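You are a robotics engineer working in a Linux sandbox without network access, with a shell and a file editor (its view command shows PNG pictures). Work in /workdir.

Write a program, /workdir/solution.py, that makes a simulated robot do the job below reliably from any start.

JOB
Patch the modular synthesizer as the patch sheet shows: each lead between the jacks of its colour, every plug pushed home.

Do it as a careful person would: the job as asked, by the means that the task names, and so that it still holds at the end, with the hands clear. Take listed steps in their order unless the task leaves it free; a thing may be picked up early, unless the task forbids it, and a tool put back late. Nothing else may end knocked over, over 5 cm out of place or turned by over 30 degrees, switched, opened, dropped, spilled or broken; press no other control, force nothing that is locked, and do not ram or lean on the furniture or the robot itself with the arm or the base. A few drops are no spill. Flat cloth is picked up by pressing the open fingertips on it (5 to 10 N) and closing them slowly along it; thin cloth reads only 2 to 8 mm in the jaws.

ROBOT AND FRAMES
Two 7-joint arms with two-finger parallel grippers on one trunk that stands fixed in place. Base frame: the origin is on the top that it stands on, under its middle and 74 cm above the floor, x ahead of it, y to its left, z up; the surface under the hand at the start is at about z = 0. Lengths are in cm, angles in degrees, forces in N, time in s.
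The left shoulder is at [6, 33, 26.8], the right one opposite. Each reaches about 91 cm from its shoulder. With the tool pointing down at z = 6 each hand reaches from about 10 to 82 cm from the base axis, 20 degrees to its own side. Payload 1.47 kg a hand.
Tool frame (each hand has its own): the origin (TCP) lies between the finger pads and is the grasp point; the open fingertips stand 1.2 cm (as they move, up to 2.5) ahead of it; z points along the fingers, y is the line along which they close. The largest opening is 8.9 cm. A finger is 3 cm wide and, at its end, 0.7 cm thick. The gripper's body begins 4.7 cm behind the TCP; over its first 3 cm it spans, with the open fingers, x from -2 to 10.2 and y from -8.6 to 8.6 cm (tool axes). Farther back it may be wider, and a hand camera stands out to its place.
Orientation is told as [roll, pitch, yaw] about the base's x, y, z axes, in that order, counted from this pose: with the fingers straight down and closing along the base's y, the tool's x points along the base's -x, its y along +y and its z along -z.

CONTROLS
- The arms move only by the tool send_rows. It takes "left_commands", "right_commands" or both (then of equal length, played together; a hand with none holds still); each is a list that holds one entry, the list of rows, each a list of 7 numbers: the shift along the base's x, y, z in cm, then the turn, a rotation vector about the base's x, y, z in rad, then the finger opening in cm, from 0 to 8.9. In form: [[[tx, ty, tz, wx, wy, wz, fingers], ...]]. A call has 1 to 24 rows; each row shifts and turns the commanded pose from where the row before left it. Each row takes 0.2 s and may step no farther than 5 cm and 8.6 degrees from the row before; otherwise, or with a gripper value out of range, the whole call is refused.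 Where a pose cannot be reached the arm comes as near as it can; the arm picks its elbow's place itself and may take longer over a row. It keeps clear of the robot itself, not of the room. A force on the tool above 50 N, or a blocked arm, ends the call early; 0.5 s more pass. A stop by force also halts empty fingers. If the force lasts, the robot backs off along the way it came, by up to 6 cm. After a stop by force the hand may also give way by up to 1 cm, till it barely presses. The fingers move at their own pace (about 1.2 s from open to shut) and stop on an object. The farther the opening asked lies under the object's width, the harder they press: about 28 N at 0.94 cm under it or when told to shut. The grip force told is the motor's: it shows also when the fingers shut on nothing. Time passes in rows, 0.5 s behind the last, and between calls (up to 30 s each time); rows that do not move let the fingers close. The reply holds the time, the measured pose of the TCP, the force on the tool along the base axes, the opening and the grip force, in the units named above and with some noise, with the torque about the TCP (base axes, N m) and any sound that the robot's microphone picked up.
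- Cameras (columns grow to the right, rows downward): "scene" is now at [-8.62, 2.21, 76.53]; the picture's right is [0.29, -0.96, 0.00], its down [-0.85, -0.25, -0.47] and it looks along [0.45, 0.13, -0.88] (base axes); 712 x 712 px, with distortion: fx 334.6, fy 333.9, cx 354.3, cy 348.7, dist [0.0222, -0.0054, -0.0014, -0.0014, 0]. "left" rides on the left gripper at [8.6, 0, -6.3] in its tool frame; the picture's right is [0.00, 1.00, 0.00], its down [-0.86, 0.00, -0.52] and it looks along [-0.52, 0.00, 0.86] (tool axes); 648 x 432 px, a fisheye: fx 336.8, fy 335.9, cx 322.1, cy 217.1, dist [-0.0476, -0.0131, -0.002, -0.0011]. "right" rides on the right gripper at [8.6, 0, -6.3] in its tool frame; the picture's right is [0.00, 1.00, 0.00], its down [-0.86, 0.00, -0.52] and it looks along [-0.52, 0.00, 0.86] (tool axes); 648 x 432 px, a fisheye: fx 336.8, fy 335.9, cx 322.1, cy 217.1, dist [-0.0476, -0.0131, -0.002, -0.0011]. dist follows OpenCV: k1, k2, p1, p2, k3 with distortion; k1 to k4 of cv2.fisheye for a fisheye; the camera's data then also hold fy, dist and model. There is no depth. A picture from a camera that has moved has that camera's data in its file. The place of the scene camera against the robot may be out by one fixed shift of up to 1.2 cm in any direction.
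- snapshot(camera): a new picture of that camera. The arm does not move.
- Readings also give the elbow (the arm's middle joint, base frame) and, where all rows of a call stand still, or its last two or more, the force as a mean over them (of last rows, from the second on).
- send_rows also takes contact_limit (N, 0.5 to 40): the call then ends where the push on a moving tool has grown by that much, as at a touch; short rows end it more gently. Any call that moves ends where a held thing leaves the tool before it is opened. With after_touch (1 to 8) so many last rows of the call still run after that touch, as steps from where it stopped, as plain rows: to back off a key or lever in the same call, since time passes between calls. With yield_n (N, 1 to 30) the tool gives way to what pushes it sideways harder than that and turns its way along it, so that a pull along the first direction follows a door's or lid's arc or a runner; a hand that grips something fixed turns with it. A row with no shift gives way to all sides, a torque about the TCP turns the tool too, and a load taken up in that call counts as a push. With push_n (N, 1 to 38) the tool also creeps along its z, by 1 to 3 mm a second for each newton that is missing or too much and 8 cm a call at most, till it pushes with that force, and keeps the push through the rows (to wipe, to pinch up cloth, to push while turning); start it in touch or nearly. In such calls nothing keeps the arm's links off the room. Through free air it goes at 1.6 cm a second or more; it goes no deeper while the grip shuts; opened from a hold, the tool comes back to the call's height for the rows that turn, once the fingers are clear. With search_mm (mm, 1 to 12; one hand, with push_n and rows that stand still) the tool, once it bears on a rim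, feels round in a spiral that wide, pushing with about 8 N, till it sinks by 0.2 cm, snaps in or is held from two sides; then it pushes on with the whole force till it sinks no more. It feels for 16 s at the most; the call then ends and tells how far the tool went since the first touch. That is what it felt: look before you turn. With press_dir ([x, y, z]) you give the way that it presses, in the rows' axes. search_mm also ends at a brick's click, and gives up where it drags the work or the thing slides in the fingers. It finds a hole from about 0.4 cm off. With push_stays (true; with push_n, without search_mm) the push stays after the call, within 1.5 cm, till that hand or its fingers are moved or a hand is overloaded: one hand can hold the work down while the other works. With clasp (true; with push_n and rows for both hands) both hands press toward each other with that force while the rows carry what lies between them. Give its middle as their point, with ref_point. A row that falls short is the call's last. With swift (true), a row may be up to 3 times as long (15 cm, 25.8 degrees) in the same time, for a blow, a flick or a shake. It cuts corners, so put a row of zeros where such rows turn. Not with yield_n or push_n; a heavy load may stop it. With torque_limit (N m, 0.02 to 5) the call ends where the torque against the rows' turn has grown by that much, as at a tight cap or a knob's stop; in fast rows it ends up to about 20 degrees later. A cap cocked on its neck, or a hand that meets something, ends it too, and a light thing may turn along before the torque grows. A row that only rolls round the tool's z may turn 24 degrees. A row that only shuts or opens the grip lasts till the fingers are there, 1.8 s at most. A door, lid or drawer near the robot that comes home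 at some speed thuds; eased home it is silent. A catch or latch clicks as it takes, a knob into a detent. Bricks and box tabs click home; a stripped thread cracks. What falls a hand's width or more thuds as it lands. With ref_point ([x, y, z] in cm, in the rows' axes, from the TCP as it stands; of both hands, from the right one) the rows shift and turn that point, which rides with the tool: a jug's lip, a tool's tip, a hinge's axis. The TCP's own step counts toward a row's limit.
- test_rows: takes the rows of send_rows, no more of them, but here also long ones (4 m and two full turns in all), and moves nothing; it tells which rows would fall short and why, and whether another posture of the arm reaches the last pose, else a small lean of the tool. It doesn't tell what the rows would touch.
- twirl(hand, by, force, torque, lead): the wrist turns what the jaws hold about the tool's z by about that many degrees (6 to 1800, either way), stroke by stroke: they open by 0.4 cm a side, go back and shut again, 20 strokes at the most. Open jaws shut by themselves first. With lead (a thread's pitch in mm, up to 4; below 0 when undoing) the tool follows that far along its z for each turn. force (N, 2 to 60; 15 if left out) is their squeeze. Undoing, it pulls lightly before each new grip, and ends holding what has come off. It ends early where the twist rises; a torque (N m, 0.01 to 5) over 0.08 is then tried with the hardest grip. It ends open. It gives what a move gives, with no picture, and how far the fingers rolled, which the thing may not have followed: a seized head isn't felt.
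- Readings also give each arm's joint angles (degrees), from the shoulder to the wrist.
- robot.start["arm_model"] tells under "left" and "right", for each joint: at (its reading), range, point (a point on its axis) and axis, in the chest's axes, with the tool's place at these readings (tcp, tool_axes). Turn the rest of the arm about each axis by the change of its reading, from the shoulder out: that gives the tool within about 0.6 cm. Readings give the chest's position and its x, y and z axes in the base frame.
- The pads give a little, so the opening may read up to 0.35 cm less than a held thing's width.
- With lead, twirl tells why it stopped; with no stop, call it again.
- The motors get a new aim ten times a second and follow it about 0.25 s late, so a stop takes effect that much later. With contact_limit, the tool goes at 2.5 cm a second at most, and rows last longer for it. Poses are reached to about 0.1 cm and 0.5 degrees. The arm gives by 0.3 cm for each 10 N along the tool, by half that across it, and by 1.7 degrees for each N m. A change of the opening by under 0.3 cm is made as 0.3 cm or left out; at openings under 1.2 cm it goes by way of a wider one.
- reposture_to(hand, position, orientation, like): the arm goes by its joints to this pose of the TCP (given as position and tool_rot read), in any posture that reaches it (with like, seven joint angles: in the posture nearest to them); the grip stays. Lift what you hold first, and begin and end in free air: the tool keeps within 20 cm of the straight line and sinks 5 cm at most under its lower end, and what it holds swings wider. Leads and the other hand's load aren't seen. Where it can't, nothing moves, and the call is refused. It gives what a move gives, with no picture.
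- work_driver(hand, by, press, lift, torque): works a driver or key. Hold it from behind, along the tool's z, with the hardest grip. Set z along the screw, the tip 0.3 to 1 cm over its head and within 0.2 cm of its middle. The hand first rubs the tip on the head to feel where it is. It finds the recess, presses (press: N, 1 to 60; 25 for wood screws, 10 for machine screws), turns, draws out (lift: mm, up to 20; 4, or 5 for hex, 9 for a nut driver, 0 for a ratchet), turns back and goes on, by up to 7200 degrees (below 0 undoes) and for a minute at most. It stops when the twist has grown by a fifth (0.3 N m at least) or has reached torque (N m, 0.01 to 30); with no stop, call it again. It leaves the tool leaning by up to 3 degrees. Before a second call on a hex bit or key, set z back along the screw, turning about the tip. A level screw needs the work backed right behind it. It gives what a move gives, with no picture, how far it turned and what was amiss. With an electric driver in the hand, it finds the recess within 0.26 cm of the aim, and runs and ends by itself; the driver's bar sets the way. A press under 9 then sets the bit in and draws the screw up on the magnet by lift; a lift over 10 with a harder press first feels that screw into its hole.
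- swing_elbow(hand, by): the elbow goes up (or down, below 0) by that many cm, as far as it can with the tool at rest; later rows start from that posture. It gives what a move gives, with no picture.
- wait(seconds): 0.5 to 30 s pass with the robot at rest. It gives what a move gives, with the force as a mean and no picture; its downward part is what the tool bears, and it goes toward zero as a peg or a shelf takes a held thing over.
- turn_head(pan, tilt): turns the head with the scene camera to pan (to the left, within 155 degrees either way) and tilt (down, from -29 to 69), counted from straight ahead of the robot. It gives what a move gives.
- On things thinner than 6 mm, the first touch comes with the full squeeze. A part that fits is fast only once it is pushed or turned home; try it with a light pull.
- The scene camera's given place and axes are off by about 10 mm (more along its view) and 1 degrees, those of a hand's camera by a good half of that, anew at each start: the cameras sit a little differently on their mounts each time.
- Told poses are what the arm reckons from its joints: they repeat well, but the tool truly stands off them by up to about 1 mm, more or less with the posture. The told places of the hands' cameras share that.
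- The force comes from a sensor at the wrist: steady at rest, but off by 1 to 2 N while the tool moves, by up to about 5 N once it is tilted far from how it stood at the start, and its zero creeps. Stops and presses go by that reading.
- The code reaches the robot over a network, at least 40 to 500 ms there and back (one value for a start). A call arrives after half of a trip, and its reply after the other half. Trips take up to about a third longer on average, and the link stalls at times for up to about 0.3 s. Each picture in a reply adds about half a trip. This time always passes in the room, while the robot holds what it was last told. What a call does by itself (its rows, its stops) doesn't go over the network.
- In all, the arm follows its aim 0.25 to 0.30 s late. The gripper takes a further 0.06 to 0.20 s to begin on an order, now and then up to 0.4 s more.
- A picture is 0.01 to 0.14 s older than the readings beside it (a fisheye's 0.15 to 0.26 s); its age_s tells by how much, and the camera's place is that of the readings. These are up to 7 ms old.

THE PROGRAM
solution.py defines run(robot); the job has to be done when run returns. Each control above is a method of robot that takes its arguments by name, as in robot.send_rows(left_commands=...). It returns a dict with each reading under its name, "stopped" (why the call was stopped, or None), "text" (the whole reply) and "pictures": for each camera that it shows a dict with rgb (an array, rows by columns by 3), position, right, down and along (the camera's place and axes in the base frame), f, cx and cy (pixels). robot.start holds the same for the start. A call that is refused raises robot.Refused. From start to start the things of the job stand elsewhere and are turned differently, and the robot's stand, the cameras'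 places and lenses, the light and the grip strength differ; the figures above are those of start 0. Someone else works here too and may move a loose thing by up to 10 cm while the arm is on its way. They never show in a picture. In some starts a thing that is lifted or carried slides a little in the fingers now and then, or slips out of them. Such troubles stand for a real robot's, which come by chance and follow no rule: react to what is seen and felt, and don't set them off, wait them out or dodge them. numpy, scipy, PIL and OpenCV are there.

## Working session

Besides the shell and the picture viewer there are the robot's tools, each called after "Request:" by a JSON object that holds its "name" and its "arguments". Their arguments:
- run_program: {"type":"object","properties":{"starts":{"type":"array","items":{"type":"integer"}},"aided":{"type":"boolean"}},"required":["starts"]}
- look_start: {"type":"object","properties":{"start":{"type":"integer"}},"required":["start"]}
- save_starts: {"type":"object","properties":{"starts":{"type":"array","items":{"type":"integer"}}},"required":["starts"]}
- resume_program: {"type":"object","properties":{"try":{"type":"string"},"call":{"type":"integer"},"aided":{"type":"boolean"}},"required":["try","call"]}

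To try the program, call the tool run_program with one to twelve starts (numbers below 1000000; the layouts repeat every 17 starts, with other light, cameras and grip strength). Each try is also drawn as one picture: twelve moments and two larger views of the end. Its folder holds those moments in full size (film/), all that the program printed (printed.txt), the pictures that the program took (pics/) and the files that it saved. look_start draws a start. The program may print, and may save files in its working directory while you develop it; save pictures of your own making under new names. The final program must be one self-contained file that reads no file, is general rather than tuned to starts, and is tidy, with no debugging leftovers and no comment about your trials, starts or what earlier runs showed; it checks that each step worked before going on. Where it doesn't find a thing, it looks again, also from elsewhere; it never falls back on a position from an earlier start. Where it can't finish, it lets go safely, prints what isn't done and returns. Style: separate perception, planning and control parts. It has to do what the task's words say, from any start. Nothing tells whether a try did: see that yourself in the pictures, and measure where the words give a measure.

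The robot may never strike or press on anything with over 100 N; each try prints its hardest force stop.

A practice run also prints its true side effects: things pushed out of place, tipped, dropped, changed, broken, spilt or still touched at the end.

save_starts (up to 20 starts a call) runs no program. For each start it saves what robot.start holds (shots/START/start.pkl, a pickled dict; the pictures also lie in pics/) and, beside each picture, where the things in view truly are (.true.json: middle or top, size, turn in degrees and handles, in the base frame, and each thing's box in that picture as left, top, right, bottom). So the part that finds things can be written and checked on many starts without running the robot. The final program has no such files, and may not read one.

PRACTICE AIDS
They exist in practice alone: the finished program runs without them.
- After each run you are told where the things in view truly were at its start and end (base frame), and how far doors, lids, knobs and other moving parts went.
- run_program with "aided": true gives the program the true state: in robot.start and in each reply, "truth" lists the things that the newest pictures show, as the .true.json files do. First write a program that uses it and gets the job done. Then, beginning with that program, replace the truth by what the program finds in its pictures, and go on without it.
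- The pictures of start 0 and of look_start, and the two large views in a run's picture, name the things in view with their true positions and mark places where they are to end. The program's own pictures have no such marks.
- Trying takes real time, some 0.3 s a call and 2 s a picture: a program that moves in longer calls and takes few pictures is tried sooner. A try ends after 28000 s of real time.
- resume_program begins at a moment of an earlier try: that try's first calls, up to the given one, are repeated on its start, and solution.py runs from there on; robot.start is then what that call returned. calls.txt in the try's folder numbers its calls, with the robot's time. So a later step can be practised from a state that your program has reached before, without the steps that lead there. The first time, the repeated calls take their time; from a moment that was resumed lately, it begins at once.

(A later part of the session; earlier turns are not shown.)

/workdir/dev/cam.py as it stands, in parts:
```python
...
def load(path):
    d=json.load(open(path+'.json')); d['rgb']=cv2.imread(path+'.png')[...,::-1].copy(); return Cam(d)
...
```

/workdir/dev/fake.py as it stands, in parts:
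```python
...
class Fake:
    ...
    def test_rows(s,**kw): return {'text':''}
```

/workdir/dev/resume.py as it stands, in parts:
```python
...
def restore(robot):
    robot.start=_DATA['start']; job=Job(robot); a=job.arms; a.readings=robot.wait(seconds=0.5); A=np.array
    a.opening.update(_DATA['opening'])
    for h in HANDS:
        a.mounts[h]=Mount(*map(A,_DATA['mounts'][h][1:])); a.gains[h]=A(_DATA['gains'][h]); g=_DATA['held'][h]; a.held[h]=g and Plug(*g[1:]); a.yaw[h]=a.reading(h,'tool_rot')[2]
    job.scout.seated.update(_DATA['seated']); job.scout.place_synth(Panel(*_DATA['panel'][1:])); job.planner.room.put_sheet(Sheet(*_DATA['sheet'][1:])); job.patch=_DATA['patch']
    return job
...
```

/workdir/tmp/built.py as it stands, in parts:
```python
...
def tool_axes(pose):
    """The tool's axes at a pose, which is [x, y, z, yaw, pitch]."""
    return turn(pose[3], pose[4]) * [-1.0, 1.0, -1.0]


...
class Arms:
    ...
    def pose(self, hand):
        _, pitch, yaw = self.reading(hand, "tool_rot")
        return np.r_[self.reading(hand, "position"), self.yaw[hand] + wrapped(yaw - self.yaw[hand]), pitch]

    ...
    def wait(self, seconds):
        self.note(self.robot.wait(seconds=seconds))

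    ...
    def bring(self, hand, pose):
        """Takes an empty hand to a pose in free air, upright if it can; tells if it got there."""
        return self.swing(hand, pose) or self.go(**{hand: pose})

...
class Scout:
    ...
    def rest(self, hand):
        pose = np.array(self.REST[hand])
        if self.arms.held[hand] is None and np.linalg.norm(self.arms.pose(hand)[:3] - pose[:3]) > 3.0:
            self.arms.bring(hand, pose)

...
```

View /workdir/tmp/m.png

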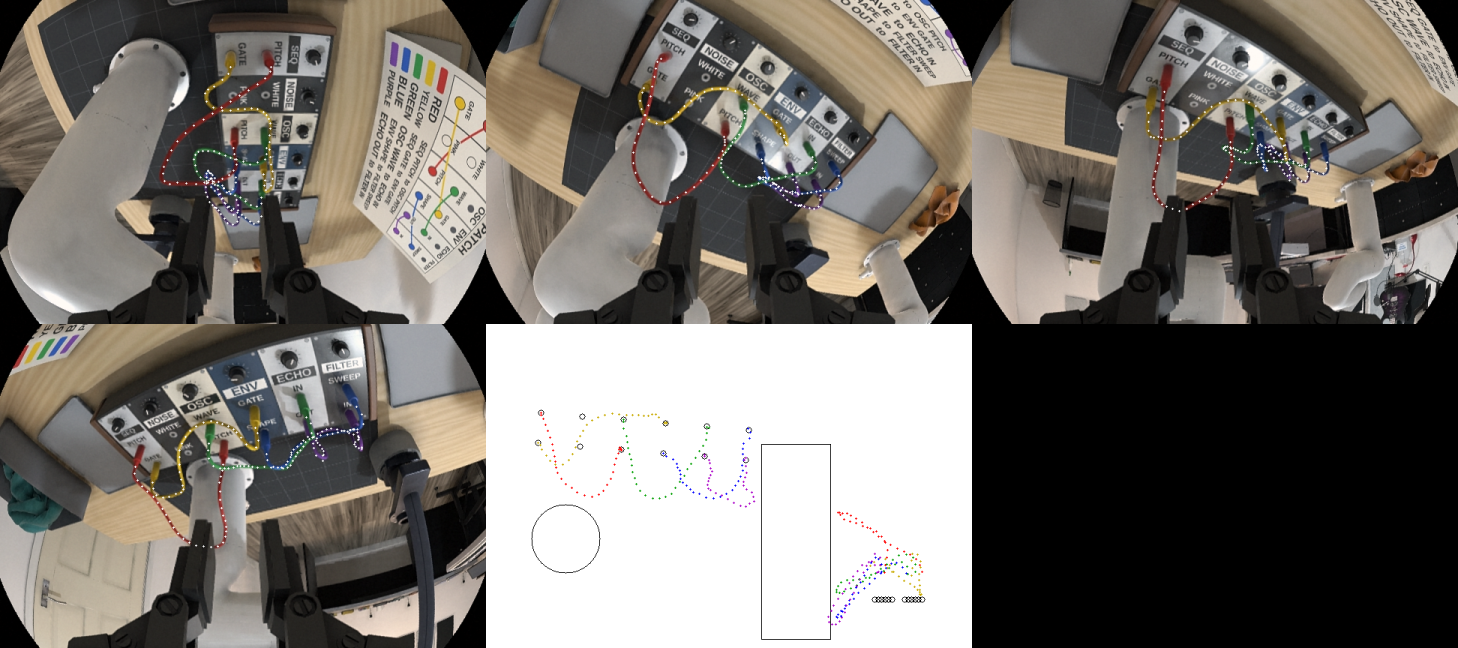

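```bash
cd /workdir; grep -rn -i "row" runs/002_start1/printed.txt runs/003_start3/printed.txt | head; python - <<'EOF'
import pickle,glob,re,collections
for f in sorted(glob.glob('runs/0[12]*/log.pkl')):
    log=pickle.load(open(f,'rb'))
    for i,(n,kw,d) in enumerate(log):
        for l in d.get('text','').splitlines():
            if 'reach' in l: print(f.split('/')[1],i,l[:200])
        if 'refused' in d: print(f.split('/')[1],i,n,d['refused'][:150])
EOF
```

```text
runs/003_start3/printed.txt:26:[{'name': 'red patch lead', 'centre': [37.7, 60.9, 0.8], 'corners': [[30.3, 58.6, 1.1], [43.6, 59.5, 0.7], [43.5, 62.9, 0.7], [30.2, 62.6, 1.1]], 'top_z': 1.1}, {'name': 'red plug', 'centre': [27.8, 62.5, 1.1], 'size': [1.1, 1.1, 5.1], 'yaw': -87.0, 'tilt': 90, 'foot_top_z': [0.5, 1.6]}, {'name': 'red plug', 'centre': [28.0, 58.5, 1.1], 'size': [1.1, 1.1, 5.1], 'yaw': -87.0, 'tilt': 90, 'foot_top_z': [0.5, 1.6]}, {'name': 'yellow patch lead', 'centre': [38.0, 52.9, 0.8], 'corners': [[30.7, 50.6, 1.1], [44.0, 52.0, 0.7], [43.8, 54.9, 0.7], [30.5, 54.6, 1.1]], 'top_z': 1.1}, {'name': 'yellow plug', 'centre': [28.2, 54.5, 1.1], 'size': [1.1, 1.1, 5.1], 'yaw': -87.0, 'tilt': 90, 'foot_top_z': [0.5, 1.6]}, {'name': 'yellow plug', 'centre': [28.4, 50.5, 1.1], 'size': [1.1, 1.1, 5.1], 'yaw': -87.0, 'tilt': 90, 'foot_top_z': [0.5, 1.6]}, {'name': 'green patch lead', 'centre': [35.4, 1.5, 0.8], 'corners': [[28.0, -0.5, 1.1], [41.4, -0.4, 0.7], [41.6, 2.8, 0.7], [28.0, 3.5, 1.1]], 'top_z': 1.1}, {'name': 'green plug', 'centre': [25.7, 3.5, 1.1], 'size': [1.1, 1.1, 5.1], 'yaw': -90.0, 'tilt': 90, 'foot_top_z': [0.5, 1.6]}, {'name': 'green plug', 'centre': [25.6, -0.5, 1.1], 'size': [1.1, 1.1, 5.1], 'yaw': -90.0, 'tilt': 90, 'foot_top_z': [0.5, 1.6]}, {'name': 'blue patch lead', 'centre':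 [35.4, -6.5, 0.8], 'corners': [[28.0, -8.5, 1.1], [40.8, -8.4, 0.7], [41.0, -5.1, 0.7], [28.0, -4.5, 1.1]], 'top_z': 1.1}, {'name': 'blue plug', 'centre': [25.6, -4.5, 1.1], 'size': [1.1, 1.1, 5.1], 'yaw': -90.0, 'tilt': 90, 'foot_top_z': [0.5, 1.6]}, {'name': 'blue plug', 'centre': [25.6, -8.5, 1.1], 'size': [1.1, 1.1, 5.1], 'yaw': -90.0, 'tilt': 90, 'foot_top_z': [0.5, 1.6]}, {'name': 'purple patch lead', 'centre': [35.4, -14.5, 0.8], 'corners': [[28.0, -16.5, 1.1], [41.3, -15.7, 0.7], [41.3, -12.8, 0.7], [28.0, -12.5, 1.1]], 'top_z': 1.1}, {'name': 'purple plug', 'centre': [25.6, -12.5, 1.1], 'size': [1.1, 1.1, 5.1], 'yaw': -90.0, 'tilt': 90, 'foot_top_z': [0.5, 1.6]}, {'name': 'purple plug', 'centre': [25.6, -16.5, 1.1], 'size': [1.1, 1.1, 5.1], 'yaw': -90.0, 'tilt': 90, 'foot_top_z': [0.5, 1.6]}, {'name': 'narrow lead tray', 'centre': [35.4, 56.8, 0.5], 'size': [17.0, 23.0, 0.9], 'yaw': -87.0, 'tilt': 0, 'foot_top_z': [0.0, 0.9]}]
015_start2 8 right hand out of reach, approached as far as the arm can: row 8 (row 8: the arm would meet the other arm; short by 2.1 cm and 4.0 degrees)
015_start9 293 right hand out of reach, approached as far as the arm can: row 6 (row 6: the arm would meet the other arm; short by 0.8 cm and 0.0 degrees)
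015_start9 295 right hand out of reach, approached as far as the arm can: row 1
015_start9 296 left hand out of reach, approached as far as the arm can: row 1 (row 1: the arm would meet the other arm; short by 0.0 cm and 5.0 degrees)
015_start9 298 right hand out of reach, approached as far as the arm can: row 1
015_start9 304 right hand out of reach, approached as far as the arm can: row 6 (row 6: the arm would meet the other arm; short by 0.4 cm and 0.0 degrees)
015_start9 317 right hand out of reach, approached as far as the arm can: row 5 (row 5: the arm would meet the other arm; short by 1.2 cm and 7.0 degrees)
016_start18 10 right hand out of reach, approached as far as the arm can: row 12 (row 12: the arm would meet the other arm; short by 1.9 cm and 7.0 degrees)
016_start18 12 right hand out of reach, approached as far as the arm can: row 4 (row 4: the arm would meet the other arm; short by 0.1 cm and 4.0 degrees)
016_start2 10 right hand out of reach, approached as far as the arm can: row 12 (row 12: the arm would meet the other arm; short by 3.6 cm and 8.0 degrees)
016_start2 12 right hand out of reach, approached as far as the arm can: row 2 (row 2: the arm would meet the other arm; short by 0.5 cm and 6.0 degrees)
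016_start27 8 right hand out of reach, approached as far as the arm can: row 5 (row 5: the arm would meet the other arm; short by 0.6 cm and 3.0 degrees)
016_start27 437 right hand out of reach, approached as far as the arm can: row 1 (row 1: the arm would meet the other arm; short by 1.2 cm and 4.0 degrees)
016_start30 369 right hand out of reach, approached as far as the arm can: row 14 (row 14: the arm would meet the other arm; short by 2.2 cm and 1.0 degrees)
016_start40 10 right hand out of reach, approached as far as the arm can: row 7 (row 7: the arm would meet the other arm; short by 0.6 cm and 7.0 degrees)
016_start40 12 right hand out of reach, approached as far as the arm can: row 2 (row 2: the arm would meet the other arm; short by 0.1 cm and 6.0 degrees)
016_start40 14 right hand out of reach, approached as far as the arm can: row 1 (row 1: the arm would meet the other arm; short by 2.9 cm and 0.0 degrees)
016_start40 307 right hand out of reach, approached as far as the arm can: row 14 (row 14: the arm would meet the other arm; short by 2.5 cm and 1.0 degrees)
016_start50 315 right hand out of reach, approached as far as the arm can: row 21 (row 21: the arm would meet the other arm; short by 0.8 cm and 3.0 degrees)
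016_start50 316 right hand out of reach, approached as far as the arm can: row 1 (row 1: the arm would meet the other arm; short by 1.3 cm and 5.0 degrees)
023_start40 16 left hand out of reach, approached as far as the arm can: row 5 (row 5: the arm would meet the robot's body; short by 0.3 cm and 0.0 degrees)
024_start52 322 left hand out of reach, approached as far as the arm can: row 4 (row 4: the arm would meet the robot's body; short by 0.3 cm and 0.0 degrees)
024_start55 327 left hand out of reach, approached as far as the arm can: row 5 (row 5: the arm would meet the robot's body; short by 0.8 cm and 0.0 degrees)
024_start55 344 left hand out of reach, approached as far as the arm can: row 6 (row 6: the arm would meet the robot's body; short by 0.4 cm and 0.0 degrees)
024_start64 344 left hand out of reach, approached as far as the arm can: row 5 (row 5: the arm would meet the robot's body; short by 0.3 cm and 0.0 degrees)grep: runs/002_start1/printed.txt: No such file or directory
```

```bash
cd /workdir; cat > tmp/x.py <<'EOF'
def run(robot):
    job=restore(robot); a=job.arms; sc=job.scout
    sc.rest('right')
    a.bring('left',np.array([29.,27.6,26.4,155.,-25.]))
    def rows(poses):
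        poses=[a.pose('left')]+[np.array(p,float) for p in poses]
        return [[*(q-p)[:3],*Rotation.from_matrix(tool_axes(q)@tool_axes(p).T).as_rotvec(),2.4] for p,q in zip(poses,poses[1:])]
    for poses in ([[16.53,25.48,19.9,113.2,-40]],[[16.53,25.48,19.9,113.2,-40],[14.76,29.58,14.58,113.2,-40],[20,25,18,100,-40]],[[19.45,36.39,21.83,205.5,-40],[15.49,34.44,16.53,205.5,-40]],[[19.45,36.39,21.83,205.5,-40],[16.5,34.9,17.8,205.5,-40]]):
        t=_tm.time(); r=robot.test_rows(left_commands=[np.array(rows(poses)).tolist()]); print(r,_tm.time()-t)
    print(robot.wait(seconds=0.5)['t'])
EOF
python dev/resume.py runs/016_start40 302 tmp/x.py
```

```text
(no output)
```

Request:
{"name": "resume_program", "arguments": {"try": "016_start40", "call": 302, "aided": true}}

```text
start 40: the program ran to its end; ended at 492 s after 8 calls; force stops 0; side effects: synth red lead is still touched; synth green lead is still touched; picture: runs/025_start40/film.png
truly, at the start (base frame, cm): red patch lead middle [27.0, 65.7, 0.8]; red plug middle [17.2, 67.4, 1.1], turned -88.0 degrees; red plug middle [17.3, 63.4, 1.1], turned -88.0 degrees; yellow patch lead middle [27.2, 57.8, 0.8]; yellow plug middle [17.4, 59.4, 1.1], turned -88.0 degrees; yellow plug middle [17.6, 55.4, 1.1], turned -88.0 degrees; green patch lead middle [25.4, 6.5, 0.8]; green plug middle [15.6, 8.5, 1.1], turned -90.0 degrees; green plug middle [15.6, 4.5, 1.1], turned -90.0 degrees; blue patch lead middle [25.4, -1.5, 0.8]; blue plug middle [15.6, 0.5, 1.1], turned -90.0 degrees; blue plug middle [15.6, -3.5, 1.1], turned -90.0 degrees; purple patch lead middle [25.4, -9.5, 0.8]; purple plug middle [15.6, -7.5, 1.1], turned -90.0 degrees; purple plug middle [15.6, -11.5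, 1.1], turned -90.0 degrees; teal t-shirt middle [27.2, 83.2, 4.8], its own corners (two of the hem, then the upper outer ends) [[28.1, 73.8, 0.7], [25.3, 84.2, 0.6], [40.2, 75.1, 1.6], [21.3, 76.3, 0.5]], the middle of its top edge [30.5, 94.2, 0.9], 12% lying open
truly, at the end (base frame, cm): red patch lead middle [14.3, 40.3, 9.4]; red plug middle [16.9, 33.3, 6.4], turned -19.0 degrees; red plug middle [20.6, 44.5, 6.5], turned 106.0 degrees; yellow patch lead middle [16.9, 36.1, 8.1]; yellow plug middle [16.6, 44.4, 6.5], turned 105.0 degrees; yellow plug middle [21.0, 27.9, 6.4], turned -95.0 degrees; green patch lead middle [16.9, 29.4, 12.1]; green plug middle [20.9, 33.4, 6.5], turned -99.0 degrees; green plug middle [21.2, 22.3, 6.4], turned 76.0 degrees; blue patch lead middle [15.6, 22.5, 8.9]; blue plug middle [21.3, 16.8, 6.4], turned 77.0 degrees; blue plug middle [17.0, 27.8, 6.4], turned -176.0 degrees; purple patch lead middle [13.8, 19.2, 6.4]; purple plug middle [17.3, 16.7, 6.4], turned 78.0 degrees; purple plug middle [17.2, 22.2, 6.4], turned -176.0 degrees; modular synthesizer middle [21.8, 30.7, 3.3], turned -89.0 degrees
5.9, 14.0, 6.6], 'yaw': -89.0, 'tilt': 0, 'foot_top_z': [0.0, 6.6]}], 'pictures': {}} 0.7233331203460693
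{'stopped': None, 'text': 'every row is in reach', 'every row is in reach': '', 'truth': [{'name': 'red patch lead', 'centre': [14.3, 40.3, 9.4], 'corners': [[16.9, 33.3, 9.2], [20.7, 44.5, 9.3], [11.1, 43.8, 7.6], [10.0, 39.5, 7.0]], 'top_z': 11.8}, {'name': 'red plug', 'centre': [16.9, 33.3, 6.4], 'size': [1.1, 1.1, 5.1], 'yaw': -19.0, 'tilt': 0, 'foot_top_z': [3.8, 8.9]}, {'name': 'red plug', 'centre': [20.6, 44.5, 6.5], 'size': [1.1, 1.1, 5.1], 'yaw': 106.0, 'tilt': 0, 'foot_top_z': [3.9, 9.0]}, {'name': 'yellow patch lead', 'centre': [16.9, 36.1, 8.1], 'corners': [[21.0, 27.8, 9.6], [21.1, 27.8, 10.1], [16.6, 44.4, 9.3], [14.1, 43.7, 8.6]], 'top_z': 10.8}, {'name': 'yellow plug', 'centre': [16.6, 44.4, 6.5], 'size': [1.1, 1.1, 5.1], 'yaw': 105.0, 'tilt': 0, 'foot_top_z': [3.9, 9.0]}, {'name': 'yellow plug', 'centre': [21.0, 27.9, 6.4], 'size': [1.1, 1.1, 5.1], 'yaw': -95.0, 'tilt': 0, 'foot_top_z': [3.8, 8.9]}, {'name': 'green patch lead', 'centre': [16.9, 29.4, 12.1], 'corners': [[17.7, 23.5, 10.0], [21.2, 22.3, 9.2], [21.1, 33.4, 10.7], [13.6, 34.4, 13.5]], 'top_z': 15.3}, {'name': 'green plug', 'centre': [20.9, 33.4, 6.5], 'size': [1.1, 1.1, 5.1], 'yaw': -99.0, 'tilt': 0, 'foot_top_z': [4.0, 9.1]}, {'name': 'green plug', 'centre': [21.2, 22.3, 6.4], 'size': [1.1, 1.1, 5.1], 'yaw': 76.0, 'tilt': 0, 'foot_top_z': [3.8, 8.9]}, {'name': 'blue patch lead', 'centre': [15.6, 22.5, 8.9], 'corners': [[20.7, 17.0, 10.7], [21.3, 16.8, 9.2], [17.0, 27.8, 9.2], [11.6, 23.9, 5.0]], 'top_z': 11.2}, {'name': 'blue plug', 'centre': [21.3, 16.8, 6.4], 'size': [1.1, 1.1, 5.1], 'yaw': 77.0, 'tilt': 0, 'foot_top_z': [3.8, 8.9]}, {'name': 'blue plug', 'centre': [17.0, 27.8, 6.4], 'size': [1.1, 1.1, 5.1], 'yaw': -176.0, 'tilt': 0, 'foot_top_z': [3.8, 8.9]}, {'name': 'purple patch lead',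 'centre': [13.8, 19.2, 6.4], 'corners': [[11.0, 16.7, 2.8], [17.3, 16.7, 8.7], [17.2, 22.2, 8.7], [11.7, 21.1, 2.2]], 'top_z': 10.7}, {'name': 'purple plug', 'centre': [17.3, 16.7, 6.4], 'size': [1.1, 1.1, 5.1], 'yaw': 78.0, 'tilt': 0, 'foot_top_z': [3.8, 9.0]}, {'name': 'purple plug', 'centre': [17.2, 22.2, 6.4], 'size': [1.1, 1.1, 5.1], 'yaw': -176.0, 'tilt': 0, 'foot_top_z': [3.8, 8.9]}, {'name': 'modular synthesizer', 'centre': [21.8, 30.7, 3.3], 'size': [35.9, 14.0, 6.6], 'yaw': -89.0, 'tilt': 0, 'foot_top_z': [0.0, 6.6]}], 'pictures': {}} 0.5046875476837158
492.2
cpu 1.1 t 492.2
```

```bash
cd /workdir; cut -c1-420 runs/025_start40/printed.txt
```

```text
{'stopped': None, 'text': 'every row is in reach', 'every row is in reach': '', 'truth': [{'name': 'red patch lead', 'centre': [14.3, 40.3, 9.4], 'corners': [[16.9, 33.3, 9.2], [20.7, 44.5, 9.3], [11.1, 43.8, 7.6], [10.0, 39.5, 7.0]], 'top_z': 11.8}, {'name': 'red plug', 'centre': [16.9, 33.3, 6.4], 'size': [1.1, 1.1, 5.1], 'yaw': -19.0, 'tilt': 0, 'foot_top_z': [3.8, 8.9]}, {'name': 'red plug', 'centre': [20.6, 44.5
{'stopped': None, 'text': "left hand would fall short: row 2 (row 2: the arm would meet the robot's body; short by 1.9 cm and 0.0 degrees; another posture of the arm reaches the last pose)", 'left hand would fall short': "row 2 (row 2: the arm would meet the robot's body; short by 1.9 cm and 0.0 degrees; another posture of the arm reaches the last pose)", 'truth': [{'name': 'red patch lead', 'centre': [14.3, 40.3, 9.
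{'stopped': None, 'text': "left hand would fall short: row 2 (row 2: the arm would meet the robot's body; short by 1.3 cm and 0.0 degrees; no clear posture reaches the last pose from here)", 'left hand would fall short': "row 2 (row 2: the arm would meet the robot's body; short by 1.3 cm and 0.0 degrees; no clear posture reaches the last pose from here)", 'truth': [{'name': 'red patch lead', 'centre': [14.3, 40.3, 9.
{'stopped': None, 'text': 'every row is in reach', 'every row is in reach': '', 'truth': [{'name': 'red patch lead', 'centre': [14.3, 40.3, 9.4], 'corners': [[16.9, 33.3, 9.2], [20.7, 44.5, 9.3], [11.1, 43.8, 7.6], [10.0, 39.5, 7.0]], 'top_z': 11.8}, {'name': 'red plug', 'centre': [16.9, 33.3, 6.4], 'size': [1.1, 1.1, 5.1], 'yaw': -19.0, 'tilt': 0, 'foot_top_z': [3.8, 8.9]}, {'name': 'red plug', 'centre': [20.6, 44.5
492.2
cpu 1.1 t 492.2
```

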